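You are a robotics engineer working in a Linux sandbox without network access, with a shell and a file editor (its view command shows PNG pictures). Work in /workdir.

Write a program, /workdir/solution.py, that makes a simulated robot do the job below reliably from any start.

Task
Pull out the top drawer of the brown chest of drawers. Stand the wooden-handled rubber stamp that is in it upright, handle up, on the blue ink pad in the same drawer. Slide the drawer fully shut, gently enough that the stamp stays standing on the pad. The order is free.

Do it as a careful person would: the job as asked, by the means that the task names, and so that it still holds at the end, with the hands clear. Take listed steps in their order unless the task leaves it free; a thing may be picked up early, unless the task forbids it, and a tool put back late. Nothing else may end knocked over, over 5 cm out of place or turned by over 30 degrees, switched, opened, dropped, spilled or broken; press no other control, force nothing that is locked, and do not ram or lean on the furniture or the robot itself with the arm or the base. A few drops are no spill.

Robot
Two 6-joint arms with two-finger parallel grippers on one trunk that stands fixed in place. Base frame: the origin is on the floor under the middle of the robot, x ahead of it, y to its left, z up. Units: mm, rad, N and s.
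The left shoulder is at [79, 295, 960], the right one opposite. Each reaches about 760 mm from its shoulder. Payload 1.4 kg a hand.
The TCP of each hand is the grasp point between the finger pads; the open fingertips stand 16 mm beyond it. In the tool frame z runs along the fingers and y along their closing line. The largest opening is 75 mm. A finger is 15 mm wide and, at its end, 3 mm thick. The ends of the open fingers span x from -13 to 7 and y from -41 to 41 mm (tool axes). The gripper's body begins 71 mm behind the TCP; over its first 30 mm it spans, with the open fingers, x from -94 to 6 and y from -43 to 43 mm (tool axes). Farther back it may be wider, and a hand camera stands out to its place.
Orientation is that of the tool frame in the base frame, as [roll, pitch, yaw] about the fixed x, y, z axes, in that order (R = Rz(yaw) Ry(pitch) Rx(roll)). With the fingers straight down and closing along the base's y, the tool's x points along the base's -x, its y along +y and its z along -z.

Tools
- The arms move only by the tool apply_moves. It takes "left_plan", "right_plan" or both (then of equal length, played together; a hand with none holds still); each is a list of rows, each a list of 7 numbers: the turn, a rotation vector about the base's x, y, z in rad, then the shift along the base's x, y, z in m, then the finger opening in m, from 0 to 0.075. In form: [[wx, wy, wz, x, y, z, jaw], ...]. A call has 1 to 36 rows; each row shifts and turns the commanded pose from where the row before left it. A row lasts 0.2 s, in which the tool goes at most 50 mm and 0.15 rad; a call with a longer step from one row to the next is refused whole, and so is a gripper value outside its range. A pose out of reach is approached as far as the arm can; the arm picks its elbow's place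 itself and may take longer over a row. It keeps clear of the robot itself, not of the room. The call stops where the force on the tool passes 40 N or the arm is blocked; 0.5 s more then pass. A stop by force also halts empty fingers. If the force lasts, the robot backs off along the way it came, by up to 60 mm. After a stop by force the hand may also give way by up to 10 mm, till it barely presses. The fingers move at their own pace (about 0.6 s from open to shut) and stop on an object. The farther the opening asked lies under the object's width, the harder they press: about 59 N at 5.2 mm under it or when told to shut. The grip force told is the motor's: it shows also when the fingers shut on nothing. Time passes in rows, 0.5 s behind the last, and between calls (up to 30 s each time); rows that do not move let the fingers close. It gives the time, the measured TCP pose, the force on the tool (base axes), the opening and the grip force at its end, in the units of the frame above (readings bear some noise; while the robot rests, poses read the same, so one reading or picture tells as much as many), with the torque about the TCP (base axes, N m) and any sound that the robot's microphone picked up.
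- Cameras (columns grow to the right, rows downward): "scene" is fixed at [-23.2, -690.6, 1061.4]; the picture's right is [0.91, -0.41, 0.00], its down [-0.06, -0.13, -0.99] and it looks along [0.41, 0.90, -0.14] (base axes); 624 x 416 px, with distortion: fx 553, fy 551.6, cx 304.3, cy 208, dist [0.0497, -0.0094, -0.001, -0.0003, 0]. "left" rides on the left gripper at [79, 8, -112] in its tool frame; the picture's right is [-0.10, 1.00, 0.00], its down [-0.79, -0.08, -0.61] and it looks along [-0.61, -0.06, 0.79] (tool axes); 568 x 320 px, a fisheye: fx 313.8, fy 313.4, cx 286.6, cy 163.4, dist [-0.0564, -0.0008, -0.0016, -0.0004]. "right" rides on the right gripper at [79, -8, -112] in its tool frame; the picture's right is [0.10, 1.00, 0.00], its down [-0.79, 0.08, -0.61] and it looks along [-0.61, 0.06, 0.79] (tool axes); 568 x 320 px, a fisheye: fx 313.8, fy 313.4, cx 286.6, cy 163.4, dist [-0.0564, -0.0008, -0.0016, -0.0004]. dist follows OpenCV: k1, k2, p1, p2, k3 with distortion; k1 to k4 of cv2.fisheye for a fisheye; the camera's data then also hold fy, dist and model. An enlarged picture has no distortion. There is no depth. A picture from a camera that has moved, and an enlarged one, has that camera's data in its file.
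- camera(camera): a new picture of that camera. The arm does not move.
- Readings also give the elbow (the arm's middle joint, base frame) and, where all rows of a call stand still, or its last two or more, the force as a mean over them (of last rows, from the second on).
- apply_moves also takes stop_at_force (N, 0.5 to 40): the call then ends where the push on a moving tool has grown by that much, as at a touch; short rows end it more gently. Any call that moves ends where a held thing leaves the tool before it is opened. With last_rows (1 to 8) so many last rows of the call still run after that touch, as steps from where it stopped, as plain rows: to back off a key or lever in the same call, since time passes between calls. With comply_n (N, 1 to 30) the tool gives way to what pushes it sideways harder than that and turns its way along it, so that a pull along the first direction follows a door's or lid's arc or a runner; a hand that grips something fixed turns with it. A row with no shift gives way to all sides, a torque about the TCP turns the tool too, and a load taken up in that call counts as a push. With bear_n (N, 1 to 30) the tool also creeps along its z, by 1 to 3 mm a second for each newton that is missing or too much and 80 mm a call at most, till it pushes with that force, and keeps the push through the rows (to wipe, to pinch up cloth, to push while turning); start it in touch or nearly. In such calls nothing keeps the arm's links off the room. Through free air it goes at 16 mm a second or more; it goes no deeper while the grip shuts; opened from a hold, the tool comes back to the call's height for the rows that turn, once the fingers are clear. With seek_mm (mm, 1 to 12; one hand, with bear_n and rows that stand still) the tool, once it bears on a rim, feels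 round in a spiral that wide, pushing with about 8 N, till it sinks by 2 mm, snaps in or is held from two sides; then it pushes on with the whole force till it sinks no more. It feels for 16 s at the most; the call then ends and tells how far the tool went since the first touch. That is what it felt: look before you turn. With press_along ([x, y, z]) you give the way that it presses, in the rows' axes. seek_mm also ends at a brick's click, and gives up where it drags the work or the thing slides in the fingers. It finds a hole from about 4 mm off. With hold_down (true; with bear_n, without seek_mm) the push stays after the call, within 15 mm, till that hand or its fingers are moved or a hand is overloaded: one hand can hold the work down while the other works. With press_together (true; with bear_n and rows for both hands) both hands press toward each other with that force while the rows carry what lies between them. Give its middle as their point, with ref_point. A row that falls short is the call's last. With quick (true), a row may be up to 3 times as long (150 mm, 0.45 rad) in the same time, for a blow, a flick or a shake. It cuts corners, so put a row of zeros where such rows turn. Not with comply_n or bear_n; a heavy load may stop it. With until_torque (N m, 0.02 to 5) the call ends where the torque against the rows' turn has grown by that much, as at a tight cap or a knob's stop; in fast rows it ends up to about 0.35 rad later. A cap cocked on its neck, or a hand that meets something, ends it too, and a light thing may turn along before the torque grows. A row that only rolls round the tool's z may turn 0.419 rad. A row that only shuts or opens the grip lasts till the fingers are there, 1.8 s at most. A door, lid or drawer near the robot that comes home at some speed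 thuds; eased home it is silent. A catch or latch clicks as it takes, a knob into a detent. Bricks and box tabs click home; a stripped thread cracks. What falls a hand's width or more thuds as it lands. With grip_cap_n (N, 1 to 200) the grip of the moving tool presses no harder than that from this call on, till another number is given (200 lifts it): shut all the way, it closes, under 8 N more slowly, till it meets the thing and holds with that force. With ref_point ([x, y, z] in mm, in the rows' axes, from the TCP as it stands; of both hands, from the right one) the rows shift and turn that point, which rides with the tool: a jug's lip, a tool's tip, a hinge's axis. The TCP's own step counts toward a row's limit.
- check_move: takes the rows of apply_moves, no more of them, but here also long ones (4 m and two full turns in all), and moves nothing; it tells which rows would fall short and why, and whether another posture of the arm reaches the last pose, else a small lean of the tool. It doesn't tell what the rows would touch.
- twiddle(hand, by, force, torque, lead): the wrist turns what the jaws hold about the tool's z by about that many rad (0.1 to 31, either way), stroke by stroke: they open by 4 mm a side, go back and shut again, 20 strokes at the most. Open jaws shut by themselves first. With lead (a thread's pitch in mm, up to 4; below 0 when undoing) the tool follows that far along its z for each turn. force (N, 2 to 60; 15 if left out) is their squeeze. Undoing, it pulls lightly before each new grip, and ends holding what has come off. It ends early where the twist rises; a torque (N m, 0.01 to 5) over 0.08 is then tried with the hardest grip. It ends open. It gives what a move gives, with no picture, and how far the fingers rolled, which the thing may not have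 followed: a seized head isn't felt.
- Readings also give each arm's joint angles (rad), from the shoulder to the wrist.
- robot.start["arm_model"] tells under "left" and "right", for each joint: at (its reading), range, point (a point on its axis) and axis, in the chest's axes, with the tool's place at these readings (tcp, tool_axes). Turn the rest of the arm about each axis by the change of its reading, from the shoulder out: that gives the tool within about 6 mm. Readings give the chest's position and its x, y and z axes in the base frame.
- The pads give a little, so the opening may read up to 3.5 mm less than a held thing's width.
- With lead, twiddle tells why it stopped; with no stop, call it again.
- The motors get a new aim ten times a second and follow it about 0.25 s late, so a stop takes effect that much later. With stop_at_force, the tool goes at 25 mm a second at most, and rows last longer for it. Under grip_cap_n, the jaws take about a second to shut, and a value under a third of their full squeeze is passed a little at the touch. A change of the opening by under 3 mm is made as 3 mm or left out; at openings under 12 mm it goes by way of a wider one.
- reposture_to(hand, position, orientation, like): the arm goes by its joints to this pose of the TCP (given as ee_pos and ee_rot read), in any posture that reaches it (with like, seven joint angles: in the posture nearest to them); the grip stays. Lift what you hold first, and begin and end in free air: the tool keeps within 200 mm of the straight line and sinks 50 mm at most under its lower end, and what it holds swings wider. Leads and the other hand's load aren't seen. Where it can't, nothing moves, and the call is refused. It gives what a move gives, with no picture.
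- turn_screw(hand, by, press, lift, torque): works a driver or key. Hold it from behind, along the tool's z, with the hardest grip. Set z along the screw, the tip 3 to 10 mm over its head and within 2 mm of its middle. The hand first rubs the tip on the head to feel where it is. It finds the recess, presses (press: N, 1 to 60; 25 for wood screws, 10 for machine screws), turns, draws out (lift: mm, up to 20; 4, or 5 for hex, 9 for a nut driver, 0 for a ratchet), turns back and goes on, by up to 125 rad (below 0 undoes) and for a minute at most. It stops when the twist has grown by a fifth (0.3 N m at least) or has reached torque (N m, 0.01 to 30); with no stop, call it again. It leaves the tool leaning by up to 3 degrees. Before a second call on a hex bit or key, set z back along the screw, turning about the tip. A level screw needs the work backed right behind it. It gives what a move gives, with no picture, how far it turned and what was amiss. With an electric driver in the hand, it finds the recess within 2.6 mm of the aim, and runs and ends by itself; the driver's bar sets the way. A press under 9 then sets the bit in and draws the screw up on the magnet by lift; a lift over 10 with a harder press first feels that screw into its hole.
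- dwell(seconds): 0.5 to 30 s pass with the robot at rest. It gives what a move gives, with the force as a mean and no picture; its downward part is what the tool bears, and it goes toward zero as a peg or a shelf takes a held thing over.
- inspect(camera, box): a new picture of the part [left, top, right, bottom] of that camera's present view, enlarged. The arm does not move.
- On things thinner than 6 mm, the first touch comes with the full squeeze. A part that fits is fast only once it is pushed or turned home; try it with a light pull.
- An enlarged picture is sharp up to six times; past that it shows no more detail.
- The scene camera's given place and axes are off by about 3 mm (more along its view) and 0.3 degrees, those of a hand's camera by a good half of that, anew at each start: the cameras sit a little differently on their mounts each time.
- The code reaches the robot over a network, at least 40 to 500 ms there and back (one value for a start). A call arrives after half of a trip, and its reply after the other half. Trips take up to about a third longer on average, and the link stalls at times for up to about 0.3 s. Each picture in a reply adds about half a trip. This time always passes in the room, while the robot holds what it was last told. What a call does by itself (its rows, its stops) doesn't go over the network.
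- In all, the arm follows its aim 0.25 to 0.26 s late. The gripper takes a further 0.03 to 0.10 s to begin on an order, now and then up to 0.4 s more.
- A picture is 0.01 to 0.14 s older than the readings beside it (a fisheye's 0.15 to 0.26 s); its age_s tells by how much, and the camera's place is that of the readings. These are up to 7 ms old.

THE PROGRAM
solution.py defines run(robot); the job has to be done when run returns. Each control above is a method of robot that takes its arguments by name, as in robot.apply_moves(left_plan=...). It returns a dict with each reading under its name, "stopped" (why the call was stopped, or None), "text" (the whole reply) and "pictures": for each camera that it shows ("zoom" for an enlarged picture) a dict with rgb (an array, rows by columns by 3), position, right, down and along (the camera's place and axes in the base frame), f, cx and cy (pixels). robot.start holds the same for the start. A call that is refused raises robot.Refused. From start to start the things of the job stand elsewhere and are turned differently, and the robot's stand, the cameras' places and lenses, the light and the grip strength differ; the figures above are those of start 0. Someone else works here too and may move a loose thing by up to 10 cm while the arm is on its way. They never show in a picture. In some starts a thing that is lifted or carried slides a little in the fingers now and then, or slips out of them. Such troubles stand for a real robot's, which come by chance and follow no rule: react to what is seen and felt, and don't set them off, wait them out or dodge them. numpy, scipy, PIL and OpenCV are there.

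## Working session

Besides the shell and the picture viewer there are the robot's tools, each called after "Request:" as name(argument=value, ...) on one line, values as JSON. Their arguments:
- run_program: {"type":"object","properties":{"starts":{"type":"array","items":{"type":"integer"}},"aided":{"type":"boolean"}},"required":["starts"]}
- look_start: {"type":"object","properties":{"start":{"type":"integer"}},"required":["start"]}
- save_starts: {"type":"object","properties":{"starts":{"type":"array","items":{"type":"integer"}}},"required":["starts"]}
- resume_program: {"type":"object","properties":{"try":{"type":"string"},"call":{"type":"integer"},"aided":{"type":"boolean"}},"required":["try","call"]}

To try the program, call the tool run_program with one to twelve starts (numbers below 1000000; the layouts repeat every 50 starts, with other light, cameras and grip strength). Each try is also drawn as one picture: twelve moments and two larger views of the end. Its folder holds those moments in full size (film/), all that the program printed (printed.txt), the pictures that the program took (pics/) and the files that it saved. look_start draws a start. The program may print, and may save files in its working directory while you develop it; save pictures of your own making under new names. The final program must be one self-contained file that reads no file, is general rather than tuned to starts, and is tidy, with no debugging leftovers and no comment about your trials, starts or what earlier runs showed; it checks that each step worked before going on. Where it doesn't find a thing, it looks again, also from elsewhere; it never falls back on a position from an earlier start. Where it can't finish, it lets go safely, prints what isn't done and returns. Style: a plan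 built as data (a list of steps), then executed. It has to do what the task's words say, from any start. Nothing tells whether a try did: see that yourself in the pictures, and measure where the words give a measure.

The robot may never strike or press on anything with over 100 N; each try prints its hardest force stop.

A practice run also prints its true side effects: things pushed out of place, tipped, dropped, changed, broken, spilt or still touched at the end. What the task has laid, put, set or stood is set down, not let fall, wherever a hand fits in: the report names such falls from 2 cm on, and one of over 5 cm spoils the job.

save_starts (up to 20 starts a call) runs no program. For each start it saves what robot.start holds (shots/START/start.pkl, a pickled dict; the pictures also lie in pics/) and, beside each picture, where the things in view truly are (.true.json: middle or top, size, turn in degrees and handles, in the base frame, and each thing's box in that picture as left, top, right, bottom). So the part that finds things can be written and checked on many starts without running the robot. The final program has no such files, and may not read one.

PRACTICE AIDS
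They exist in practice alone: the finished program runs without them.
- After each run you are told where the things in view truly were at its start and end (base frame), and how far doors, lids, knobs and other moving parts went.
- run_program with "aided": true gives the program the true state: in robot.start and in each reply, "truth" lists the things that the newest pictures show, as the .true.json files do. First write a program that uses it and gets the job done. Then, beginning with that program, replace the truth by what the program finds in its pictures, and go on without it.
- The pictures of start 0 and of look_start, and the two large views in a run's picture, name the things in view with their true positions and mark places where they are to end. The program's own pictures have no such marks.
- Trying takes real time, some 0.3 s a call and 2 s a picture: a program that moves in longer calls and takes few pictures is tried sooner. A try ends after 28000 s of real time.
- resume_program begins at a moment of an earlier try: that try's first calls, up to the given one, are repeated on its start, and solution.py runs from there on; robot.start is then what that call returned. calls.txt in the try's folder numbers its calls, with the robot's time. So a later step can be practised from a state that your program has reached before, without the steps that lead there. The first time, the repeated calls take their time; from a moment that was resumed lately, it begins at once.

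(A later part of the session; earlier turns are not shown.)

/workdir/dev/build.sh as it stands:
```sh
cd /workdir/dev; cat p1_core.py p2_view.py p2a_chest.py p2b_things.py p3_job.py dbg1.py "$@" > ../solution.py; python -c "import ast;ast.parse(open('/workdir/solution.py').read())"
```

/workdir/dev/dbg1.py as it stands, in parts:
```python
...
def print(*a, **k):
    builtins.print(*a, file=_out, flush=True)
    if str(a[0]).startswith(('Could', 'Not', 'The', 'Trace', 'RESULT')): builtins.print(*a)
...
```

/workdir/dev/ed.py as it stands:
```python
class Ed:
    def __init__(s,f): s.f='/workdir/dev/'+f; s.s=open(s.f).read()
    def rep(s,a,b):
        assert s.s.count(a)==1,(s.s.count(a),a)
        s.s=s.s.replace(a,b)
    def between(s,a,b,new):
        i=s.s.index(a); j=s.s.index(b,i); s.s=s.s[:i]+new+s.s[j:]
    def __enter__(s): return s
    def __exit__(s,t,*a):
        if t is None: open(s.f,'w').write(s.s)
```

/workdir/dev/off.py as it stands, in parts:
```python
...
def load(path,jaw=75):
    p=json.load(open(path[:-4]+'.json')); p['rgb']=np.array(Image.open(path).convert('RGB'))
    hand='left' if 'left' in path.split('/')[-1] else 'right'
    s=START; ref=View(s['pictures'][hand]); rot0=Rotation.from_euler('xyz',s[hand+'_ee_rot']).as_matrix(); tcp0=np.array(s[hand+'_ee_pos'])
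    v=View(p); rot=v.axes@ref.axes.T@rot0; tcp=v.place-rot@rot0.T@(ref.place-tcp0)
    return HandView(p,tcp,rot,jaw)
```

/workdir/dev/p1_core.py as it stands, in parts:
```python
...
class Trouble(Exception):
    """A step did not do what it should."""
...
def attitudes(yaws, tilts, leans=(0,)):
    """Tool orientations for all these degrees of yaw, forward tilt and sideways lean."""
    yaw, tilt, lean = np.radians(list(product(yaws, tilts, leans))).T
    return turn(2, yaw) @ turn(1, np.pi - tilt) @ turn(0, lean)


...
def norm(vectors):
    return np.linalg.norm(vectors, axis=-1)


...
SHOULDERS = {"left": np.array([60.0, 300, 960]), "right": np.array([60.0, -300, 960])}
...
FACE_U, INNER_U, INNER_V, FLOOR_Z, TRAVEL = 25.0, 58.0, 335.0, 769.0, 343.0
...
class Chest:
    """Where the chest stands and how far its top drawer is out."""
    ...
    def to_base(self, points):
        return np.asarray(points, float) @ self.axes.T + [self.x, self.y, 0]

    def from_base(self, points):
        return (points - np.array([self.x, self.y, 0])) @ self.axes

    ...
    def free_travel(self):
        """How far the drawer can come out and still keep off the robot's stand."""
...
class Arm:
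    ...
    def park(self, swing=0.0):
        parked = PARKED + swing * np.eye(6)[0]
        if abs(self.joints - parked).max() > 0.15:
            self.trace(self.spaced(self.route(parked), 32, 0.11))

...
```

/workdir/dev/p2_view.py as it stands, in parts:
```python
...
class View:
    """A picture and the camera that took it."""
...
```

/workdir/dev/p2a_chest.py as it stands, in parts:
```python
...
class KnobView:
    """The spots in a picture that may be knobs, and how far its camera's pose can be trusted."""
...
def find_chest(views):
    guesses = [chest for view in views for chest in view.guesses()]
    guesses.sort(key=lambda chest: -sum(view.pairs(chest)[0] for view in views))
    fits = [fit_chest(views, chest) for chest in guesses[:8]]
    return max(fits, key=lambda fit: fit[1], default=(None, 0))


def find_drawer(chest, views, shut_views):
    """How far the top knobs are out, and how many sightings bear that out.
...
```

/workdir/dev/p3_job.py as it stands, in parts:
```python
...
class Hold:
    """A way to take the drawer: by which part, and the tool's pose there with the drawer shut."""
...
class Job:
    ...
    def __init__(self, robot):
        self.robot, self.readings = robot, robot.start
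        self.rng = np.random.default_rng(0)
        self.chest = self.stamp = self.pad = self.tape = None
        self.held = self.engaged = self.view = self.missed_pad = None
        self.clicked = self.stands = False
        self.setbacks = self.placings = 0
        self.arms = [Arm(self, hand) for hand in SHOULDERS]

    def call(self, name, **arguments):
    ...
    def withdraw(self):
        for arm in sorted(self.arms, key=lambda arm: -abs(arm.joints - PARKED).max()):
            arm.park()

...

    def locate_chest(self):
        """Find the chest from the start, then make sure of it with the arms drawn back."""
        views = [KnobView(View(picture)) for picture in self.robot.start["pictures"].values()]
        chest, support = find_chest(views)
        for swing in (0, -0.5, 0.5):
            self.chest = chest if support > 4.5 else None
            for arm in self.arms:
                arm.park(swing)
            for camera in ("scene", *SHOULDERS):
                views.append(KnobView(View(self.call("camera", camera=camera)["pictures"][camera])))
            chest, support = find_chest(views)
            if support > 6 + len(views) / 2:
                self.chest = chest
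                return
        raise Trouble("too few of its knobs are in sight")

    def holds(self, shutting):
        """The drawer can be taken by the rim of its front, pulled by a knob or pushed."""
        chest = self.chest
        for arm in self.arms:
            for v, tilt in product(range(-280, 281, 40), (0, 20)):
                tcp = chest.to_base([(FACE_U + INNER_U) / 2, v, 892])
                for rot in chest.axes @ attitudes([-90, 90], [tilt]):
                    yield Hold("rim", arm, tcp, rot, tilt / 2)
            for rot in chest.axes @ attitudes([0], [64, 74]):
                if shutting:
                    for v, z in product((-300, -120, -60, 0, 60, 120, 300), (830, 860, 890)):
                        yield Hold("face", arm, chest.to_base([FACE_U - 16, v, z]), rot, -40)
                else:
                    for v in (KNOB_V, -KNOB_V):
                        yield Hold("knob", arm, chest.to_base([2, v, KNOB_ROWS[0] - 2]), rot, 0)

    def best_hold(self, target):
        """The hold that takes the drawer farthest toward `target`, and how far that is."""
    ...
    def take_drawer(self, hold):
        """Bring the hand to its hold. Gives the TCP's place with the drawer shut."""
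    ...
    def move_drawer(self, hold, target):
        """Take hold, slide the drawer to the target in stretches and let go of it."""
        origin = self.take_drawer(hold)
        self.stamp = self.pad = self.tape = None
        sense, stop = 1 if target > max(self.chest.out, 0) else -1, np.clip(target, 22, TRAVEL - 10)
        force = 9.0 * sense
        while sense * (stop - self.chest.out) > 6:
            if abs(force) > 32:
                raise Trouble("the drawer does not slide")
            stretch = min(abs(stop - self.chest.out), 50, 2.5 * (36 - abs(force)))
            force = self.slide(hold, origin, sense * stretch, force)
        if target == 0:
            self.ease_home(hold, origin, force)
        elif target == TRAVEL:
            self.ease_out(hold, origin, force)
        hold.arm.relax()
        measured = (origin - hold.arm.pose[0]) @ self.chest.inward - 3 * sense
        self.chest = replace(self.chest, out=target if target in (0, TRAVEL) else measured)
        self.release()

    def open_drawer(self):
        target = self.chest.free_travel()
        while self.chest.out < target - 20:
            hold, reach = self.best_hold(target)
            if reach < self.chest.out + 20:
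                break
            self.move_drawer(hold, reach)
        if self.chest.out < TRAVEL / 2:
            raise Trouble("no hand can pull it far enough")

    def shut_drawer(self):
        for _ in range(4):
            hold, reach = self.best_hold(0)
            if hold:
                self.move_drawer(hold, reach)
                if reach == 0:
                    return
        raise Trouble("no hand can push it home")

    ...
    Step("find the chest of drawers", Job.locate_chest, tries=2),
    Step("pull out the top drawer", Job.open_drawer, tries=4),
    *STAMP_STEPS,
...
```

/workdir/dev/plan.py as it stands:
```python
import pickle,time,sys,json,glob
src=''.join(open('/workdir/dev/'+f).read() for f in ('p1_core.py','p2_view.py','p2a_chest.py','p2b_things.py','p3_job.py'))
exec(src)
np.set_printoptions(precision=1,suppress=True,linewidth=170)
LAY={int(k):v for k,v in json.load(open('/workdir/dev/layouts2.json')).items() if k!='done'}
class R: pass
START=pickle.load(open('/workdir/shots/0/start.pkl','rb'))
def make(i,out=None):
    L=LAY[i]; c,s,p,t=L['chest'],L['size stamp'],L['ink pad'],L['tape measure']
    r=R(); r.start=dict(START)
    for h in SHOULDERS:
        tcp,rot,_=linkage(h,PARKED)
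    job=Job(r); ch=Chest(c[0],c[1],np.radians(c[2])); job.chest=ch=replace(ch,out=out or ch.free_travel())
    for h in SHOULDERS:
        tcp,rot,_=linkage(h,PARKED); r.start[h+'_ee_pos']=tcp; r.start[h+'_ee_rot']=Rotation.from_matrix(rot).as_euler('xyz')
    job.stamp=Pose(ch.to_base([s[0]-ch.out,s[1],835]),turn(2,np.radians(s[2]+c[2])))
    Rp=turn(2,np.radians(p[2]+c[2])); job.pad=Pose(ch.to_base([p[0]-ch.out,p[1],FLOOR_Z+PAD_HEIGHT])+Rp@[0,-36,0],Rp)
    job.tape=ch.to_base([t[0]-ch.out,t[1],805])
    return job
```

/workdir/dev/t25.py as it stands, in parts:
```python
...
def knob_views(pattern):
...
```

```bash
cd /workdir/dev; python - <<'E'
from ed import Ed
with Ed('p3_job.py') as e:
    e.rep('''        self.held = self.engaged = self.view = self.missed_pad = None
        self.clicked = self.stands = False
''','''        self.held = self.engaged = self.view = self.shut_views = self.missed_pad = None
        self.clicked = self.stands = self.drawer_lost = False
''')
    e.between('''    def locate_chest(self):''','''    def holds(self, shutting):''','''    def knob_views(self, swing=0.0):
        """Draw the arms back and look for knobs with all cameras."""
        for arm in self.arms:
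            arm.park(swing)
        return [KnobView(View(self.call("camera", camera=camera)["pictures"][camera]))
                for camera in ("scene", *SHOULDERS)]

    def locate_chest(self):
        """Find the chest from the start, then make sure of it with the arms drawn back."""
        views = [KnobView(View(picture)) for picture in self.robot.start["pictures"].values()]
        chest, support = find_chest(views)
        for swing in (0, -0.5, 0.5):
            self.chest = chest if support > 4.5 else None
            fresh = self.knob_views(swing)
            self.shut_views, views = self.shut_views or fresh, views + fresh
            chest, support = find_chest(views)
            if support > 6 + len(views) / 2:
                self.chest = chest
                return
        raise Trouble("too few of its knobs are in sight")

    def locate_drawer(self):
        """After a hold that went wrong, see whether the drawer is where the hand had it."""
        if self.drawer_lost:
            self.withdraw()
            out, support = find_drawer(self.chest, self.knob_views(), self.shut_views)
            if support > 1.2 and abs(out - self.chest.out) > 10:
                self.chest = replace(self.chest, out=np.clip(out, 0, TRAVEL))

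''')
    e.rep('''        origin = self.take_drawer(hold)
''','''        self.drawer_lost = True
        origin = self.take_drawer(hold)
''')
    e.rep('''        self.chest = replace(self.chest, out=target if target in (0, TRAVEL) else measured)
''','''        self.chest = replace(self.chest, out=target if target in (0, TRAVEL) else measured)
        self.drawer_lost = False
''')
    e.rep('''    def open_drawer(self):
''','''    def open_drawer(self):
        self.locate_drawer()
''')
    e.rep('''    def shut_drawer(self):
''','''    def shut_drawer(self):
        self.locate_drawer()
''')
    e.rep('Job.open_drawer, tries=4','Job.open_drawer, tries=6')
E
cat > t61.py <<'E'
from plan import *
for x,y in ((535,0),(535,-100),(585,0),(585,-50),(585,-100),(635,0),(635,-100),(635,100),(685,-50)):
    j=make(0); j.chest=Chest(x,y,0,0); row=[]
    for k in range(4):
        h,r=j.best_hold(TRAVEL)
        if h is None or r<j.chest.out+20: break
        row.append((h.kind,h.arm.hand[0],int(j.chest.from_base(h.tcp)[1]),round(r))); j.chest=replace(j.chest,out=r if r==TRAVEL else r-8)
    H=j.holds; j.holds=lambda shutting:(h for h in H(shutting) if h.kind=='rim')
    for o in range(60,300,10):
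        j.chest=replace(j.chest,out=o); h,r=j.best_hold(TRAVEL)
        if h: break
    print(x,y,row,'rim from',o,h and (h.arm.hand,np.round(h.rot[:,2],1)))
E
python t61.py
```

```text
535 0 [('knob', 'l', 201, 100), ('knob', 'l', -201, 144), ('rim', 'l', 120, 343)] rim from 120 ('left', array([ 0. , -0.3, -0.9]))
535 -100 [('knob', 'r', 201, 143), ('rim', 'l', 200, 343)] rim from 120 ('left', array([ 0. , -0.3, -0.9]))
585 0 [('knob', 'l', 201, 157), ('knob', 'l', -201, 198), ('rim', 'l', 120, 343)] rim from 170 ('left', array([ 0. , -0.3, -0.9]))
585 -50 [('knob', 'r', 201, 200), ('rim', 'l', 160, 343)] rim from 170 ('right', array([ 0. ,  0.3, -0.9]))
585 -100 [('knob', 'r', 201, 200), ('rim', 'l', 200, 343)] rim from 170 ('left', array([ 0. , -0.3, -0.9]))
635 0 [('knob', 'l', 201, 200), ('knob', 'l', -201, 249), ('rim', 'l', 120, 343)] rim from 220 ('left', array([ 0. , -0.3, -0.9]))
635 -100 [('knob', 'r', 201, 243), ('rim', 'l', 200, 343)] rim from 220 ('left', array([ 0. , -0.3, -0.9]))
635 100 [('knob', 'l', -201, 243), ('rim', 'l', 0, 343)] rim from 220 ('left', array([ 0. , -0.3, -0.9]))
685 -50 [('knob', 'l', 201, 272), ('knob', 'r', 201, 300), ('rim', 'l', 160, 343)] rim from 270 ('right', array([ 0. ,  0.3, -0.9]))
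```

```bash
cd /workdir/dev; cat > t62.py <<'E'
from plan import *
def rims(j,tilts,z,leans=(0,)):
    for arm in j.arms:
        for v, tilt in product(range(-280, 281, 40), tilts):
            tcp = j.chest.to_base([(FACE_U + INNER_U) / 2, v, z])
            for rot in j.chest.axes @ attitudes([-90, 90], [tilt],leans):
                yield Hold("rim", arm, tcp, rot, abs(tilt) / 2)
for tilts,z,le in (((20,),892,(0,)),((25,),896,(0,)),((30,),900,(0,)),((-20,),892,(0,)),((-30,),892,(0,)),((-38,),896,(0,)),((20,),892,(-8,8)),((-30,),892,(-8,8))):
    j=make(0); j.holds=lambda shutting:rims(j,tilts,z,le)
    for o in range(100,220,5):
        j.chest=Chest(585,0,0,o); h,r=j.best_hold(TRAVEL)
        if h: break
    print(tilts,z,le,'rim from',o,h and (h.arm.hand,h.tcp,np.round(h.rot[:,2],1),r))
E
python t62.py
```

```text
(20,) 892 (0,) rim from 170 ('left', array([626.5, 120. , 892. ]), array([ 0. , -0.3, -0.9]), np.float64(343.0))
(25,) 896 (0,) rim from 155 ('left', array([626.5,  80. , 896. ]), array([ 0. , -0.4, -0.9]), np.float64(343.0))
(30,) 900 (0,) rim from 135 ('left', array([626.5,  40. , 900. ]), array([ 0. , -0.5, -0.9]), np.float64(343.0))
(-20,) 892 (0,) rim from 215 None
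(-30,) 892 (0,) rim from 215 None
(-38,) 896 (0,) rim from 215 None
(20,) 892 (-8, 8) rim from 100 ('left', array([626.5, 160. , 892. ]), array([ 0.1, -0.3, -0.9]), np.float64(343.0))
(-30,) 892 (-8, 8) rim from 215 None
```

```bash
cd /workdir/dev; python - <<'E'
from ed import Ed
with Ed('p3_job.py') as e:
    e.rep('''            for v, tilt in product(range(-280, 281, 40), (0, 20)):
                tcp = chest.to_base([(FACE_U + INNER_U) / 2, v, 892])
                for rot in chest.axes @ attitudes([-90, 90], [tilt]):
                    yield Hold("rim", arm, tcp, rot, tilt / 2)
''','''            leans = (0,) if shutting or chest.out < 130 else (0, -5, 5)
            for v, tilt, lean in product(range(-280, 281, 40), (0, 20), leans):
                tcp = chest.to_base([(FACE_U + INNER_U) / 2, v, 892])
                for rot in chest.axes @ attitudes([-90, 90], [tilt], [lean]):
                    yield Hold("rim", arm, tcp, rot, tilt / 2 + 3 * abs(lean))
''')
E
cat > t61.py <<'E'
from plan import *
for x,y,a in ((535,0,0),(535,-50,0),(535,-100,0),(585,0,0),(592,0,0),(585,-50,0),(585,-100,0),(635,0,0),(641,0,0),(635,-50,0),(635,-100,0),(635,100,0),(685,-50,0),(590,-590,-45),(590,-96,-45)):
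    j=make(0); j.chest=Chest(x,y,np.radians(a),0); row=[]; t=time.time(); T=j.chest.free_travel()
    for k in range(4):
        h,r=j.best_hold(T)
        if h is None or r<j.chest.out+20: break
        row.append((h.kind,h.arm.hand[0],int(j.chest.from_base(h.tcp)[1]),round(h.drawback),round(r))); j.chest=replace(j.chest,out=r if r==TRAVEL else r-8)
    print(x,y,row,round(time.time()-t,1))
E
python t61.py
```

```text
535 0 [('knob', 'l', 201, 0, 100), ('knob', 'l', -201, 0, 144), ('rim', 'l', 120, 10, 343)] 2.2
535 -50 [('knob', 'r', 201, 0, 143), ('rim', 'l', 160, 10, 343)] 2.1
535 -100 [('knob', 'r', 201, 0, 143), ('rim', 'l', 200, 10, 343)] 2.2
585 0 [('knob', 'l', 201, 0, 157), ('rim', 'l', 120, 25, 343)] 2.0
592 0 [('knob', 'l', 201, 0, 157), ('rim', 'l', 160, 25, 343)] 1.9
585 -50 [('knob', 'r', 201, 0, 200), ('rim', 'l', 160, 10, 343)] 2.2
585 -100 [('knob', 'r', 201, 0, 200), ('rim', 'l', 200, 10, 343)] 2.2
635 0 [('knob', 'l', 201, 0, 200), ('rim', 'l', 160, 25, 343)] 1.9
641 0 [('knob', 'l', 201, 0, 214), ('rim', 'l', 120, 25, 343)] 2.0
635 -50 [('knob', 'l', 201, 0, 229), ('rim', 'r', -80, 10, 343)] 2.1
635 -100 [('knob', 'r', 201, 0, 243), ('rim', 'l', 200, 10, 343)] 2.2
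635 100 [('knob', 'l', -201, 0, 243), ('rim', 'l', 0, 10, 343)] 2.1
685 -50 [('knob', 'l', 201, 0, 272), ('rim', 'r', -160, 15, 343)] 2.1
590 -590 [('knob', 'r', 201, 0, 343)] 1.1
590 -96 [('knob', 'l', 201, 0, 226)] 0.7
```

```bash
cd /workdir/dev; sh build.sh
```

```text
(no output)
```

Request:
run_program(starts=[42,41,37,177,52,25], aided=true)

```text
start 42: the program ran to its end; ended at 228 s after 108 calls; force stops 0; side effects: none; picture: runs/037_start42/film.png
truly, at the start (base frame, mm): top chest drawer middle [755.0, 0.0, 810.0], slid to 0.0 (shut 0.0, open 343.0); heel strap middle [650.0, 190.0, 1015.0], turned to 0.0 degrees (shut 0.0, open 150.0); heel strap middle [650.0, 280.0, 1015.0], turned to 0.0 degrees (shut 0.0, open 150.0); left finished sandal middle [701.0, 191.0, 991.0], turned 0.0 degrees; right finished sandal middle [701.0, 279.0, 991.0], turned 0.0 degrees; index card middle [720.0, -80.0, 951.0], turned -90.0 degrees
truly, at the end (base frame, mm): top chest drawer middle [755.0, 0.0, 810.0], slid to -0.0 (shut 0.0, open 343.0); size stamp middle [785.0, 52.0, 822.0], turned 32.0 degrees; ink pad middle [766.0, 73.0, 777.0], turned 30.0 degrees; heel strap middle [650.0, 280.0, 1015.0], turned to 0.0 degrees (shut 0.0, open 150.0); heel strap middle [650.0, 190.0, 1015.0], turned to 0.0 degrees (shut 0.0, open 150.0)
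truly, parts that move: top chest drawer slides from 0 (shut) to 343 (open) mm: 0 at the start, 0 to 343 on the way, -0 at the end; heel strap turns from 0 (shut) to 150 (open) degrees: 0 at the start, 0 to 0 on the way, 0 at the end; heel strap turns from 0 (shut) to 150 (open) degrees: 0 at the start, 0 to 0 on the way, 0 at the end; second chest drawer slides from 0 (shut) to 343 (open) mm: 0 at the start, 0 to 0 on the way, 0 at the end; kitchen scale tare button slides from 0 (shut) to 2 (open) mm: -0 at the start, -0 to -0 on the way, -0 at the end; heel strap turns from 0 (shut) to 150 (open) degrees: 0 at the start, 0 to 0 on the way, 0 at the end
RESULT [10.6  8.2] -9.7
The stamp stands on the ink pad and the drawer is shut.

start 41: the program ran to its end; ended at 263 s after 116 calls; force stops 1, the hardest at 40 N; side effects: none; picture: runs/037_start41/film.png
truly, at the start (base frame, mm): top chest drawer middle [805.0, -50.0, 810.0], slid to 0.0 (shut 0.0, open 343.0); heel strap middle [700.0, 140.0, 1015.0], turned to 0.0 degrees (shut 0.0, open 150.0); heel strap middle [700.0, 230.0, 1015.0], turned to 0.0 degrees (shut 0.0, open 150.0); left finished sandal middle [750.0, 141.0, 991.0], turned 0.0 degrees; right finished sandal middle [750.0, 229.0, 991.0], turned 0.0 degrees
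truly, at the end (base frame, mm): top chest drawer middle [805.0, -50.0, 810.0], slid to -0.0 (shut 0.0, open 343.0)
truly, parts that move: top chest drawer slides from 0 (shut) to 343 (open) mm: 0 at the start, 0 to 343 on the way, -0 at the end; heel strap turns from 0 (shut) to 150 (open) degrees: 0 at the start, 0 to 0 on the way, 0 at the end; heel strap turns from 0 (shut) to 150 (open) degrees: 0 at the start, 0 to 0 on the way, 0 at the end; second chest drawer slides from 0 (shut) to 343 (open) mm: 0 at the start, 0 to 0 on the way, 0 at the end; heel strap turns from 0 (shut) to 150 (open) degrees: 0 at the start, 0 to 0 on the way, 0 at the end; kitchen scale tare button slides from 0 (shut) to 2 (open) mm: -0 at the start, -0 to -0 on the way, -0 at the end
RESULT [-10.3  13.4] -4.8
Could not slide the drawer shut: the right arm was stopped (stopped in row 5 (right hand): the force on the tool passed its limit at 40 N (the readings are from after the stop); the commanded pose is now the measured one).
The stamp stands on the ink pad and the drawer is shut.

start 37: the program ran to its end; ended at 548 s after 256 calls; force stops 0; side effects: ink pad was pushed out of place; picture: runs/037_start37/film.png
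truly, at the start (base frame, mm): top chest drawer middle [855.0, -50.0, 810.0], slid to 0.0 (shut 0.0, open 343.0); heel strap middle [750.0, 140.0, 1015.0], turned to 0.0 degrees (shut 0.0, open 150.0); heel strap middle [750.0, 230.0, 1015.0], turned to 0.0 degrees (shut 0.0, open 150.0); left finished sandal middle [801.0, 141.0, 991.0], turned 0.0 degrees; right finished sandal middle [801.0, 229.0, 991.0], turned 0.0 degrees
truly, at the end (base frame, mm): top chest drawer middle [855.0, -50.0, 810.0], slid to -0.0 (shut 0.0, open 343.0); size stamp middle [959.0, 229.0, 822.0], turned 47.0 degrees; ink pad middle [987.0, 206.0, 777.0], turned -133.0 degrees
truly, parts that move: top chest drawer slides from 0 (shut) to 343 (open) mm: 0 at the start, 0 to 343 on the way, -0 at the end; heel strap turns from 0 (shut) to 150 (open) degrees: 0 at the start, 0 to 0 on the way, 0 at the end; heel strap turns from 0 (shut) to 150 (open) degrees: 0 at the start, 0 to 0 on the way, 0 at the end; second chest drawer slides from 0 (shut) to 343 (open) mm: 0 at the start, 0 to 0 on the way, 0 at the end; heel strap turns from 0 (shut) to 150 (open) degrees: 0 at the start, 0 to 0 on the way, 0 at the end; kitchen scale tare button slides from 0 (shut) to 2 (open) mm: -0 at the start, -0 to -0 on the way, -0 at the end
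Could not pick up the stamp: the left arm was stopped (stopped in row 8 (left hand): the held thing left the tool; the commanded pose is now the measured one).
Could not pick up the stamp: the left arm does not reach that far.
Could not see that the stamp stands on the pad: the stamp stands beside the felt.
RESULT [-10.2   9.2] -2.9
Could not see that its sole is within the felt: the stamp is too near the felt's edge.
RESULT [-4.8  0.7] -17.2
The stamp stands on the ink pad and the drawer is shut.

start 177: the program ran to its end; ended at 353 s after 139 calls; force stops 0; side effects: none; picture: runs/037_start177/film.png
truly, at the start (base frame, mm): top chest drawer middle [755.0, 0.0, 810.0], slid to 0.0 (shut 0.0, open 343.0); heel strap middle [650.0, 280.0, 1015.0], turned to 0.0 degrees (shut 0.0, open 150.0); heel strap middle [650.0, 190.0, 1015.0], turned to 0.0 degrees (shut 0.0, open 150.0); right finished sandal middle [701.0, 279.0, 991.0], turned 0.0 degrees; left finished sandal middle [701.0, 191.0, 991.0], turned 0.0 degrees
truly, at the end (base frame, mm): top chest drawer middle [755.0, 0.0, 810.0], slid to -0.0 (shut 0.0, open 343.0); size stamp middle [817.0, 183.0, 822.0], turned -154.0 degrees; ink pad middle [837.0, 149.0, 777.0], turned -152.0 degrees; heel strap middle [650.0, 280.0, 1015.0], turned to 0.0 degrees (shut 0.0, open 150.0); heel strap middle [650.0, 190.0, 1015.0], turned to 0.0 degrees (shut 0.0, open 150.0)
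truly, parts that move: top chest drawer slides from 0 (shut) to 343 (open) mm: 0 at the start, 0 to 343 on the way, -0 at the end; heel strap turns from 0 (shut) to 150 (open) degrees: 0 at the start, 0 to 0 on the way, 0 at the end; heel strap turns from 0 (shut) to 150 (open) degrees: 0 at the start, 0 to 0 on the way, 0 at the end; second chest drawer slides from 0 (shut) to 343 (open) mm: 0 at the start, 0 to 0 on the way, 0 at the end; kitchen scale tare button slides from 0 (shut) to 2 (open) mm: -0 at the start, -0 to -0 on the way, -0 at the end; heel strap turns from 0 (shut) to 150 (open) degrees: 0 at the start, 0 to 0 on the way, 0 at the end
Could not see that the stamp stands on the pad: the stamp had to be set down on the way.
RESULT [ 0.3 -4.1] -14.7
The stamp stands on the ink pad and the drawer is shut.

start 52: the program ran to its end; ended at 220 s after 94 calls; force stops 0; side effects: none; picture: runs/037_start52/film.png
truly, at the start (base frame, mm): top chest drawer middle [805.0, 0.0, 810.0], slid to 0.0 (shut 0.0, open 343.0); heel strap middle [700.0, 280.0, 1015.0], turned to 0.0 degrees (shut 0.0, open 150.0); heel strap middle [700.0, 190.0, 1015.0], turned to 0.0 degrees (shut 0.0, open 150.0)
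truly, at the end (base frame, mm): top chest drawer middle [805.0, 0.0, 810.0], slid to -0.0 (shut 0.0, open 343.0); size stamp middle [807.0, 146.0, 822.0], turned 152.0 degrees; ink pad middle [823.0, 178.0, 777.0], turned -28.0 degrees
truly, parts that move: top chest drawer slides from 0 (shut) to 343 (open) mm: 0 at the start, 0 to 343 on the way, -0 at the end; heel strap turns from 0 (shut) to 150 (open) degrees: 0 at the start, 0 to 0 on the way, 0 at the end; heel strap turns from 0 (shut) to 150 (open) degrees: 0 at the start, 0 to 0 on the way, 0 at the end; second chest drawer slides from 0 (shut) to 343 (open) mm: 0 at the start, 0 to 0 on the way, 0 at the end; heel strap turns from 0 (shut) to 150 (open) degrees: 0 at the start, 0 to 0 on the way, 0 at the end
RESULT [-0.7 -0.7] -18.0
The stamp stands on the ink pad and the drawer is shut.

start 25: the program ran to its end; ended at 252 s after 110 calls; force stops 0; side effects: none; picture: runs/037_start25/film.png
truly, at the start (base frame, mm): top chest drawer middle [705.0, 0.0, 810.0], slid to 0.0 (shut 0.0, open 343.0); heel strap middle [600.0, 280.0, 1015.0], turned to 0.0 degrees (shut 0.0, open 150.0); heel strap middle [600.0, 190.0, 1015.0], turned to 0.0 degrees (shut 0.0, open 150.0); right finished sandal middle [651.0, 279.0, 991.0], turned 0.0 degrees; left finished sandal middle [651.0, 191.0, 991.0], turned 0.0 degrees; index card middle [670.0, -80.0, 951.0], turned -90.0 degrees; marker pen middle [630.0, -270.0, 959.0], turned -80.0 degrees
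truly, at the end (base frame, mm): top chest drawer middle [705.0, 0.0, 810.0], slid to -0.0 (shut 0.0, open 343.0); size stamp middle [826.0, 46.0, 822.0], turned -108.0 degrees; ink pad middle [794.0, 58.0, 777.0], turned 69.0 degrees; heel strap middle [600.0, 280.0, 1015.0], turned to 0.0 degrees (shut 0.0, open 150.0); heel strap middle [600.0, 190.0, 1015.0], turned to 0.0 degrees (shut 0.0, open 150.0); marker pen middle [630.0, -270.0, 959.0], turned -80.0 degrees; right finished sandal middle [651.0, 279.0, 991.0], turned 0.0 degrees
truly, parts that move: top chest drawer slides from 0 (shut) to 343 (open) mm: 0 at the start, 0 to 343 on the way, -0 at the end; heel strap turns from 0 (shut) to 150 (open) degrees: 0 at the start, 0 to 0 on the way, 0 at the end; heel strap turns from 0 (shut) to 150 (open) degrees: 0 at the start, 0 to 0 on the way, 0 at the end; second chest drawer slides from 0 (shut) to 343 (open) mm: 0 at the start, 0 to 0 on the way, 0 at the end; heel strap turns from 0 (shut) to 150 (open) degrees: 0 at the start, 0 to 0 on the way, 0 at the end
RESULT [0.6 1.8] -15.6
The stamp stands on the ink pad and the drawer is shut.
```

```bash
cd /workdir; cat > dev/show.py <<'E'
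import sys,re
a,b=int(sys.argv[2]),int(sys.argv[3]); n=0; last=None
for l in open(f'/workdir/runs/{sys.argv[1]}/out.txt'):
    m=re.match(r'  (\d+) ',l)
    if m: n=int(m.group(1))
    if not a<=n<=b or l.startswith(('STEP','peeked')): continue
    l=re.sub(r'np.float64|array|\s+(?=[\]\s])','',l.rstrip()); l=re.sub(r'(camera|reposture_to) \S+',r'\1',l); l=re.sub(r"\('top ches', [-\d.]+, ''\),? ?",'',l)
    l=l.replace('trace/','').replace('/action','').replace("'",'')
    if len(sys.argv)>4 and m and 'camera' not in l and 'stopped' not in l and 'grip' not in l: continue
    print(l[:170])
E
python dev/show.py 037_start37 25 240 s; python dev/show.py 037_start41 98 108
```

```text
 25 t=60 r grip/take_drawer/move_drawer n=2 at [ 440.1 -141.6 891.5] off [ 1.6 -0.7 -0.5] F [1.6 0.3 1.9] w 30.2
 36 t=82 r grip/release/move_drawer n=2 at [ 372.8 -142. 891.2] off [-4.3 -1.1 -0.5] F [-0.2 -0.5 0.1] w 74.9
STATE [680.8 -69.6 -2.1 343.] False
 39 camera [(size sta, [550.0, -163.0, 808.0], 0), (ink pad, [643.0, 148.0, 777.0], 0)]
seen {stamp: m0.90 s1.00 o0.4, ink pad: m0.89 s1.00 o0.1}
 41 camera [(size sta, [550.0, -163.0, 808.0], 0), (ink pad, [643.0, 148.0, 777.0], 0)]
seen {stamp: m0.90 s1.00 o0.3, ink pad: m0.91 s0.94 o0.0}
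 44 camera [(size sta, [550.0, -163.0, 808.0], 0), (ink pad, [643.0, 148.0, 777.0], 0)]
seen {ink pad: m0.98 s0.82 o0.4}
 47 camera [(size sta, [550.0, -163.0, 808.0], 0), (ink pad, [643.0, 148.0, 777.0], 0)]
seen {stamp: m0.91 s1.00 o0.2, ink pad: m0.83 s0.85 o0.1}
STATE [680.8 -69.6 -2.1 343.] (([-126.6, -98.7, 835.]), 163) (([-47.4, 258.9, 782.5]), 46) [ -74.6 -235.6 805.]
move left pad z [ 0.5 -0.7 -0.5] [ 0.9 0.1 -0.5] [-47.4 258.9 848.5] 0
 50 camera [(size sta, [550.0, -163.0, 808.0], 0), (ink pad, [643.0, 148.0, 777.0], 0)]
follow stamp m0.91 s0.98 o10.8 [-10.4 -11. 22.2]
 54 camera [(size sta, [550.0, -163.0, 808.0], 0), (ink pad, [643.0, 148.0, 777.0], 0)]
follow stamp m0.94 s0.90 o1.6 [ 0.7 -1.2 -4.8]
 56 camera [(size sta, [550.0, -163.0, 808.0], 0), (ink pad, [643.0, 148.0, 777.0], 0)]
follow stamp m0.93 s0.92 o0.7 [-0.4 0.7 -0.2]
 57 t=147 l grip/take_stamp n=2 at [ 540.2 -173. 851.7] off [0.9 0.2 1.] F [ 2.9 -2.1 1.7] w 28.6
 58 t=149 l glide/take_stamp n=8 at [ 538.5 -173.1 881.2] off [-1.7 -0.1 -8.5] F [ 0.4 0. -3.] w 0.0 stopped in row 8 (left hand): the held thing left the tool; the comma
Could not pick up the stamp: the left arm was stopped (stopped in row 8 (left hand): the held thing left the tool; the commanded pose is now the measured one).
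 61 t=152 l grip/release/let_go n=2 at [ 538.9 -172.9 880.6] off [-0. 0. 0.] F [0.3 0.1 0.] w 66.0
 65 camera [(size sta, [544.0, -162.0, 808.0], 0), (ink pad, [643.0, 148.0, 777.0], 0)]
seen {stamp: m0.90 s1.00 o0.4, ink pad: m0.88 s1.00 o0.1}
 67 camera [(size sta, [544.0, -162.0, 808.0], 0), (ink pad, [643.0, 148.0, 777.0], 0)]
seen {stamp: m0.88 s1.00 o0.3, ink pad: m0.92 s0.92 o0.1}
 70 camera [(size sta, [544.0, -162.0, 808.0], 0), (ink pad, [643.0, 148.0, 777.0], 0)]
seen {stamp: m0.87 s0.98 o1.0, ink pad: m0.95 s0.97 o3.1}
 73 camera [(size sta, [544.0, -162.0, 808.0], 0), (ink pad, [643.0, 148.0, 777.0], 0)]
seen {stamp: m0.88 s0.99 o0.4, ink pad: m0.86 s0.82 o1.0}
STATE [680.8 -69.6 -2.1 343.] (([-133.6, -98.1, 835.]), 170) (([-53.2, 247.3, 782.5]), 43) [ -75. -235. 805.]
move left pad z [ 0.4 -0.7 -0.6] [ 0.8 -0.1 -0.6] [-53.2 247.3 848.5] 0
 77 camera [(size sta, [544.0, -162.0, 808.0], 0), (ink pad, [643.0, 148.0, 777.0], 0)]
follow stamp m0.87 s1.00 o9.7 [ -5.1 -19.1 20.2]
 81 camera [(size sta, [544.0, -162.0, 808.0], 0), (ink pad, [643.0, 148.0, 777.0], 0)]
follow stamp m0.94 s0.95 o3.6 [11. 5.2 -1.3]
 86 camera [(size sta, [544.0, -162.0, 808.0], 0), (ink pad, [643.0, 148.0, 777.0], 0)]
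follow stamp m0.93 s0.96 o1.9 [2.9 2.4 1.3]
 89 camera [(size sta, [544.0, -162.0, 808.0], 0), (ink pad, [643.0, 148.0, 777.0], 0)]
follow stamp m0.92 s0.96 o2.2 [ 4. 2.6 -0.7]
 90 t=221 l grip/take_stamp n=2 at [ 552.8 -170.7 852.6] off [ 1.3 0.3 -1.6] F [ 2.3 -2.2 1.3] w 28.3
Could not pick up the stamp: the left arm does not reach that far.
 99 t=232 l grip/release/let_go n=2 at [ 555.2 -170.7 856.7] off [ 1.1 -0.1 3.2] F [-5.9 5.1 -0.5] w 66.3
 103 camera [(size sta, [542.0, -162.0, 808.0], 0), (ink pad, [643.0, 148.0, 777.0], 0)]
seen {stamp: m0.78 s0.98 o0.7, ink pad: m0.93 s1.00 o2.3}
 106 camera [(size sta, [542.0, -162.0, 808.0], 0), (ink pad, [643.0, 148.0, 777.0], 0)]
seen {stamp: m0.90 s1.00 o0.6}
 109 camera [(size sta, [542.0, -162.0, 808.0], 0), (ink pad, [643.0, 148.0, 777.0], 0)]
seen {stamp: m0.76 s1.00 o0.6, ink pad: m0.95 s1.00 o2.0}
 112 camera [(size sta, [542.0, -162.0, 808.0], 0), (ink pad, [643.0, 148.0, 777.0], 0)]
seen {stamp: m0.97 s0.93 o0.1}
STATE [680.8 -69.6 -2.1 343.] (([-135.4, -99. , 835.]), -10) (([-50.8, 235.2, 782.5]), -136) [ -60.8 -226.1 805.]
move left pad z [ 0.3 -0.8 -0.5] [ 0.8 -0.2 -0.5] [-50.8 235.2 848.5] 0
 116 camera [(size sta, [542.0, -162.0, 808.0], 0), (ink pad, [643.0, 148.0, 777.0], 0)]
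follow stamp m0.88 s0.98 o10.1 [ -6.7 -13.3 19.9]
 122 camera [(size sta, [542.0, -162.0, 808.0], 0), (ink pad, [643.0, 148.0, 777.0], 0)]
follow stamp m0.91 s0.95 o2.5 [ 4.2 3.4 -1.5]
 126 camera [(size sta, [542.0, -162.0, 808.0], 0), (ink pad, [643.0, 148.0, 777.0], 0)]
follow stamp m0.90 s0.95 o2.1 [ 0.8 1.2 -1.2]
 127 t=297 l grip/take_stamp n=2 at [ 538.9 -169.5 850.1] off [ 0.5 1. -1.6] F [-1.2 1.1 1.6] w 28.6
 129 camera [(size sta, [539.0, -160.0, 836.0], 2), (ink pad, [643.0, 148.0, 777.0], 0)]
held m0.88 s0.93 o0.8 [-0.2 -0.9 0.1] [-3.2 -4. 4.4]
STATE [680.8 -69.6 -2.1 343.] (([-138. , -106.6, 880.9]), -13) (([-50.8, 235.2, 782.5]), -136) [ -60.8 -226.1 805.]
move left pad z [ 0.3 -0.8 -0.5] [ 0.8 -0.2 -0.6] [-50.8 235.2 848.5] 0
move left pad z [ 0.3 -0.8 -0.5] [ 0.8 -0.2 -0.6] [-50.8 235.2 848.5] 0
 132 camera [(size sta, [638.0, 169.0, 828.0], 6), (ink pad, [630.0, 192.0, 777.0], 0)]
held m0.95 s0.82 o0.0 [-0.5 -0.1 -0.1] [-0.7 1.4 -0.3]
follow ink pad m0.91 s0.25 o6.1 [ 2.4 59. 5.7]
move left pad z [ 0.8 -0.2 -0.6] [ 0.8 0. -0.5] [-50.5 294.2 848.5] 19
 134 camera [(size sta, [642.0, 225.0, 827.0], 4), (ink pad, [632.0, 207.0, 777.0], 0)]
held m0.96 s0.85 o0.1 [-0.6 -0.3 0.4] [-1.3 -0.4 -0.4]
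follow ink pad m0.96 s0.14 o2.3 [-1.2 22.9 2.9]
 140 t=320 l grip/release/put_stamp n=2 at [640.8 225.5 869.2] off [-0.2 -0.6 -0.5] F [-0.6 0.4 1.] w 65.5
STATE [680.8 -69.6 -2.1 343.] (([-50.5, 294.2, 848.5]), 63) (([-50.5, 294.2, 782.5]), -136) [ -60.8 -226.1 805.]
 144 camera [(size sta, [643.0, 226.0, 824.0], 5), (ink pad, [635.0, 207.0, 777.0], 0)]
follow stamp m0.96 s0.46 o6.0 [22.2 -3.7 13.7]
follow ink pad m0.97 s0.84 o4.8 [-31.1 6. 8.2]
Could not see that the stamp stands on the pad: the stamp stands beside the felt.
 147 camera [(size sta, [643.0, 226.0, 824.0], 5), (ink pad, [635.0, 207.0, 777.0], 0)]
seen {stamp: m0.82 s0.94 o1.3, ink pad: m0.89 s1.09 o0.2}
 149 camera [(size sta, [643.0, 226.0, 824.0], 5), (ink pad, [635.0, 207.0, 777.0], 0)]
seen {stamp: m0.87 s0.60 o0.9}
 152 camera [(size sta, [643.0, 226.0, 824.0], 5), (ink pad, [635.0, 207.0, 777.0], 0)]
seen {stamp: m0.91 s0.92 o4.7, ink pad: m0.93 s0.89 o1.9}
 154 camera [(size sta, [643.0, 226.0, 824.0], 5), (ink pad, [635.0, 207.0, 777.0], 0)]
seen {stamp: m0.83 s0.95 o2.8, ink pad: m0.95 s0.84 o1.0}
STATE [680.8 -69.6 -2.1 343.] (([-19.5, 284.7, 835.]), 86) (([-61.5, 290.1, 782.5]), 45) [ -90.9 -228.1 805.]
move left pad z [ 0.6 0.7 -0.5] [ 0.8 0.3 -0.5] [-61.5 290.1 848.5] 10
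 156 camera [(size sta, [643.0, 226.0, 824.0], 5), (ink pad, [635.0, 207.0, 777.0], 0)]
follow stamp m0.82 s0.91 o8.0 [-20.2 13. 17.8]
 160 camera [(size sta, [643.0, 226.0, 824.0], 5), (ink pad, [635.0, 207.0, 777.0], 0)]
follow stamp m0.95 s0.86 o6.5 [-11.8 -3.6 5.4]
 165 camera [(size sta, [643.0, 226.0, 824.0], 5), (ink pad, [635.0, 207.0, 777.0], 0)]
follow stamp m0.94 s0.85 o3.8 [-2.6 -3.5 2.2]
 169 camera [(size sta, [643.0, 226.0, 824.0], 5), (ink pad, [635.0, 207.0, 777.0], 0)]
follow stamp m0.94 s0.86 o3.1 [ 0.4 -0.9 0.]
 170 t=383 l grip/take_stamp n=2 at [636.9 217.3 860.6] off [ 1.8 -1.4 1.9] F [-1.7 0.9 0.2] w 28.6
 172 camera [(size sta, [640.0, 226.0, 855.0], 1), (ink pad, [635.0, 207.0, 777.0], 0)]
held m0.92 s0.88 o1.0 [ 0.9 -1.3 -0.7] [ 4.4 -0.4 -1.9]
STATE [680.8 -69.6 -2.1 343.] (([-54.2, 287.2, 892.6]), 74) (([-95.9, 293.8, 782.5]), 45) [ -90.9 -228.1 805.]
move left pad z [ 0.6 0.7 -0.5] [ 0.7 0.6 -0.5] [-95.9 293.8 848.5] 19
move left pad z [ 0.6 0.7 -0.5] [ 0.7 0.6 -0.5] [-95.9 293.8 848.5] 19
 176 camera [(size sta, [600.0, 232.0, 834.0], 2), (ink pad, [635.0, 207.0, 777.0], 0)]
held m0.93 s0.90 o0.0 [-0.4 -0.1 -0.2] [ 0.7 -0.7 0.6]
follow ink pad m0.37 s0.01 o0.1 [ 3.3 -2. -0.3]
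 187 t=403 l grip/release/put_stamp n=2 at [595.9 224.7 858.8] off [-1.7 -0.5 -1.6] F [ 2.3 -0.8 0.1] w 65.5
STATE [680.8 -69.6 -2.1 343.] (([-95.9, 293.8, 848.5]), 64) (([-95.9, 293.8, 782.5]), 45) [ -90.9 -228.1 805.]
 190 camera [(size sta, [602.0, 232.0, 822.0], 0), (ink pad, [640.0, 206.0, 777.0], 0)]
follow stamp m0.88 s0.96 o3.4 [23.9 3.9 -2.1]
follow ink pad m0.92 s0.42 o2.4 [17. 2.1 7.4]
STATE [680.8 -69.6 -2.1 343.] (([-69. , 300.4, 848.5]), 58) (([-55.2, 301.3, 782.5]), 44) [ -90.9 -228.1 805.]
RESULT [-10.2 9.2] -2.9
Could not see that its sole is within the felt: the stamp is too near the felts edge.
move left pad z [ 0.3 0.3 -0.9] [ 0.3 0.2 -0.9] [-65.2 301.3 848.5] 10
 195 camera [(size sta, [602.0, 232.0, 822.0], 0), (ink pad, [640.0, 206.0, 777.0], 0)]
follow stamp m0.96 s0.89 o1.6 [-4.7 -4.2 4.9]
 201 camera [(size sta, [602.0, 232.0, 822.0], 0), (ink pad, [640.0, 206.0, 777.0], 0)]
follow stamp m0.95 s0.86 o1.8 [-4.2 1.8 2.4]
 204 camera [(size sta, [602.0, 232.0, 822.0], 0), (ink pad, [640.0, 206.0, 777.0], 0)]
follow stamp m0.96 s0.85 o1.3 [-2.4 -0.6 1.4]
 205 t=439 l grip/take_stamp n=2 at [613. 232.7 858.1] off [-0.7 -0.2 -0.5] F [ 4.8 -1.2 0.6] w 28.6
 207 camera [(size sta, [599.0, 231.0, 841.0], 3), (ink pad, [640.0, 206.0, 777.0], 0)]
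held m0.97 s0.69 o0.4 [ 0.1 -1.5 1.3] [-1.3 -2.7 -0.3]
STATE [680.8 -69.6 -2.1 343.] (([-80.4, 296. , 874.9]), 58) (([-66.5, 297.9, 782.5]), 44) [ -90.9 -228.1 805.]
move left pad z [ 0.3 0.3 -0.9] [ 0.4 0.2 -0.9] [-66.5 297.9 848.5] 0
move left pad z [ 0.3 0.3 -0.9] [ 0.4 0.2 -0.9] [-66.5 297.9 848.5] 0
 210 camera [(size sta, [619.0, 235.0, 836.0], 3), (ink pad, [640.0, 206.0, 777.0], 0)]
held m0.98 s0.70 o0.3 [-0.8 0.4 0.8] [-1.4 3.8 0.1]
follow ink pad m0.95 s0.29 o3.1 [ 2.5 -3.5 9.4]
 219 t=456 l grip/release/put_stamp n=2 at [632.3 229. 861.5] off [ 2.1 -0.8 0.5] F [ 1.1 -0.9 0.7] w 65.5
STATE [680.8 -69.6 -2.1 343.] (([-63.8, 294.5, 848.5]), 44) (([-63.8, 294.5, 782.5]), 44) [ -90.9 -228.1 805.]
 222 camera [(size sta, [616.0, 229.0, 822.0], 0), (ink pad, [644.0, 206.0, 777.0], 0)]
follow stamp m0.99 s0.90 o1.4 [ -4.9 -13.7 5.8]
follow ink pad m0.96 s0.48 o0.6 [5. 0.4 3.3]
STATE [680.8 -69.6 -2.1 343.] (([-67. , 278.2, 848.5]), 45) (([-63.2, 281.2, 782.5]), 45) [ -90.9 -228.1 805.]
RESULT [-4.8 0.7] -17.2
STATE [680.8 -69.6 -2.1 343.] (([-67. , 278.2, 848.5]), 45) (([-63.2, 281.2, 782.5]), 45) [ -90.9 -228.1 805.]
hold rim right [ 41.5 -160. 892.] [ 0. 0.3 -0.9] 214.375
 226 t=478 r grip/take_drawer/move_drawer n=2 at [ 378.2 -219. 889.] off [ 4.4 -0.4 -3.] F [ 1. 0. -0.1] w 30.7
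 233 t=494 r grip/release/move_drawer n=2 at [ 496.3 -220.8 889.7] off [-0.4 0.5 -0.2] F [-1.3 0.1 -0.4] w 74.6
hold face right [ 9. -0. 830.] [ 1. -0. -0.3] 0.0
 98 t=222 r slide/ease_home/move_drawer n=5 at [651.8 62.6 836.2] off [201. -4.6 6.2] F [-19.1 -2.3 -1.2] w 0.0
 99 t=223 r slide/ease_home/move_drawer n=5 at [658.9 62. 837.1] off [208.1 -5.2 7.1] F [-19.3 -3.5 -0.2] w 0.0
 100 t=225 r slide/ease_home/move_drawer n=6 at [656.8 59.2 829.6] off [206. -8. -0.4] F [-1. -0.2 0.4] w 0.0 stopped in row 5 (right hand): the force on the tool passed 
 101 reposture_to [(size sta, [932.0, -18.0, 822.0], 0), (ink pad, [932.0, 11.0, 777.0], 0)]
Could not slide the drawer shut: the right arm was stopped (stopped in row 5 (right hand): the force on the tool passed its limit at 40 N (the readings are from after the
 102 t=226 r relax/let_go/run n=1 at [655.7 59.3 827.7] off [-0.2 0.3 -0.4] F [1.4 1.7 0.6] w 0.0
 103 t=227 r grip/release/let_go n=2 at [655.7 59.3 827.7] off [ 0. -0. 0.] F [ 2.4 1.7 -0.6] w 0.0
 104 t=229 r glide/release n=6 at [617.7 58.2 833.9] off [ 0.2 -1.7 -5.7] F [ 1. -0.5 -0.5] w 0.0
 105 t=236 r park/withdraw n=27 at [ 226.1 -299.7 1070.] off [0.5 0.3 1.4] F [ 0. 2.8 -2.1] w 0.0
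 106 camera [(size sta, [932.0, -18.0, 822.0], 0), (ink pad, [932.0, 11.0, 777.0], 0)]
 107 camera [(size sta, [932.0, -18.0, 822.0], 0), (ink pad, [932.0, 11.0, 777.0], 0)]
 108 camera []
hold face right [ 9. -300. 830.] [ 1. -0. -0.3] 0.0
```

```bash
cd /workdir/dev; cat > t63.py <<'E'
from plan import *
R_=[]
for f in sorted(glob.glob('/workdir/runs/0[23][0-9]_start*/log.pkl')):
    L=pickle.load(open(f,'rb')); pick=None
    for i,e in enumerate(L):
        if len(e)<3: continue
        if e[0].split('/')[1:3]==['grip','take_stamp']:
            h=e[2]['hand'][0]; t=[t for t in L[i-1][1].get('truth',[]) if t['name']=='size stamp']
            pick=None
            if t and t[0].get('tilt',0)<10: pick=(h,np.array(e[1][h+'_ee_pos']),t[0]['centre'][2]+27,None)
        if pick and 'see_held_stamp' in e[0]:
            t=[t for t in e[1].get('truth',[]) if t['name']=='size stamp']
            if not t: continue
            h=pick[0]; r=[x[1] for x in L[:i] if h+'_ee_pos' in x[1]][-1]; tcp=np.array(r[h+'_ee_pos']); rot=Rotation.from_euler('xyz',r[h+'_ee_rot']).as_matrix()
            lift=t[0]['centre'][2]-808
            if 'take_stamp' in e[0]: first=lift; err1=tcp[2]-835-lift; continue
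            reach=lambda p:norm((p-SHOULDERS[h])[:2])
            R_.append((f.split('/')[-2],pick[1][2]-pick[2],err1,tcp[2]-835-lift,first,lift,reach(pick[1]),reach(tcp),rot[2,2])); pick=None
A=np.array([r[1:] for r in R_]); print(len(A))
print('err at pick',np.percentile(A[:,0],[0,5,25,50,75,95,100]))
print('err after lift',np.percentile(A[:,1],[0,5,25,50,75,95,100]))
print('err at pad',np.percentile(A[:,2],[0,5,25,50,75,95,100]))
print('diff',np.percentile(A[:,2]-A[:,0],[0,5,25,50,75,95,100]))
print('lift first',np.percentile(A[:,3],[0,5,25,50,75,95,100]))
print('lift pad',np.percentile(A[:,4],[0,5,25,50,75,95,100]))
X=np.c_[np.ones(len(A)),A[:,0],(A[:,6]-A[:,5])/100,(A[:,6]-450)/100]
for cols in ([0],[0,1],[0,1,2],[0,1,2,3]):
    c=np.linalg.lstsq(X[:,cols],A[:,2],rcond=None)[0]; res=A[:,2]-X[:,cols]@c; print(np.round(c,2).tolist(),res.std().round(1),np.percentile(res,[0,5,95,100]))
for k in np.argsort(A[:,4])[:8]: print(R_[k][0],A[k])
for k in np.argsort(-A[:,4])[:5]: print(R_[k][0],A[k])
E
python t63.py
```

```text
106
err at pick [-12.   -9.5  -1.9   1.7   6.2  12.6  15.2]
err after lift [-12.1  -9.7  -1.4   2.    5.7  13.6  27.7]
err at pad [-11.9  -8.6  -1.4   1.2   5.4  11.9  25.9]
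diff [-14.   -7.2  -1.8   0.    1.3   9.   14.9]
lift first [19.  25.2 32.  33.  35.  37.  47. ]
lift pad [20.  25.2 32.  36.  39.  42.  44. ]
[1.82] 6.5 [-13.7 -10.4  10.1  24.1]
[0.57, 0.71] 4.6 [-11.4  -6.1   7.3  16. ]
[-0.28, 0.86, 2.74] 4.0 [-10.5  -7.    8.1  13.8]
[-0.31, 0.86, 2.68, 0.11] 4.0 [-10.5  -7.1   8.1  13.8]
037_start37 [ 15.1  16.3  16.   28.   20.  670.7 589.   -0.6]
020_start27 [  6.5   6.6   8.4  32.   22.  467.3 621.7  -0.8]
030_start317 [ 15.2  13.9   8.5  29.   23.  616.7 537.2  -0.5]
022_start24 [  3.5   1.9  17.9  37.   24.  294.9 471.9  -0.9]
024_start73 [ -2.5  -1.7   4.8  31.   25.  460.1 564.8  -0.8]
030_start377 [  8.2   8.3   8.3  33.   25.  467.9 549.   -0.7]
037_start37 [  9.6   9.7  12.   47.   26.  582.8 538.6  -0.5]
027_start223 [  3.6   3.1   8.9  32.   26.  466.8 586.2  -0.6]
023_start8 [ -0.1   0.3  -5.1  36.   44.  543.2 444.1  -0.9]
022_start26 [  0.9   1.5  -2.6  32.   43.  455.8 446.3  -1. ]
037_start41 [ -3.2  -3.2 -11.9  32.   43.  481.8 541.5  -0.6]
027_start223 [ -3.2  -3.3  -5.   34.   42.  560.8 518.3  -0.6]
026_start171 [  5.2   5.1  -0.8  31.   42.  533.9 368.6  -1. ]
```

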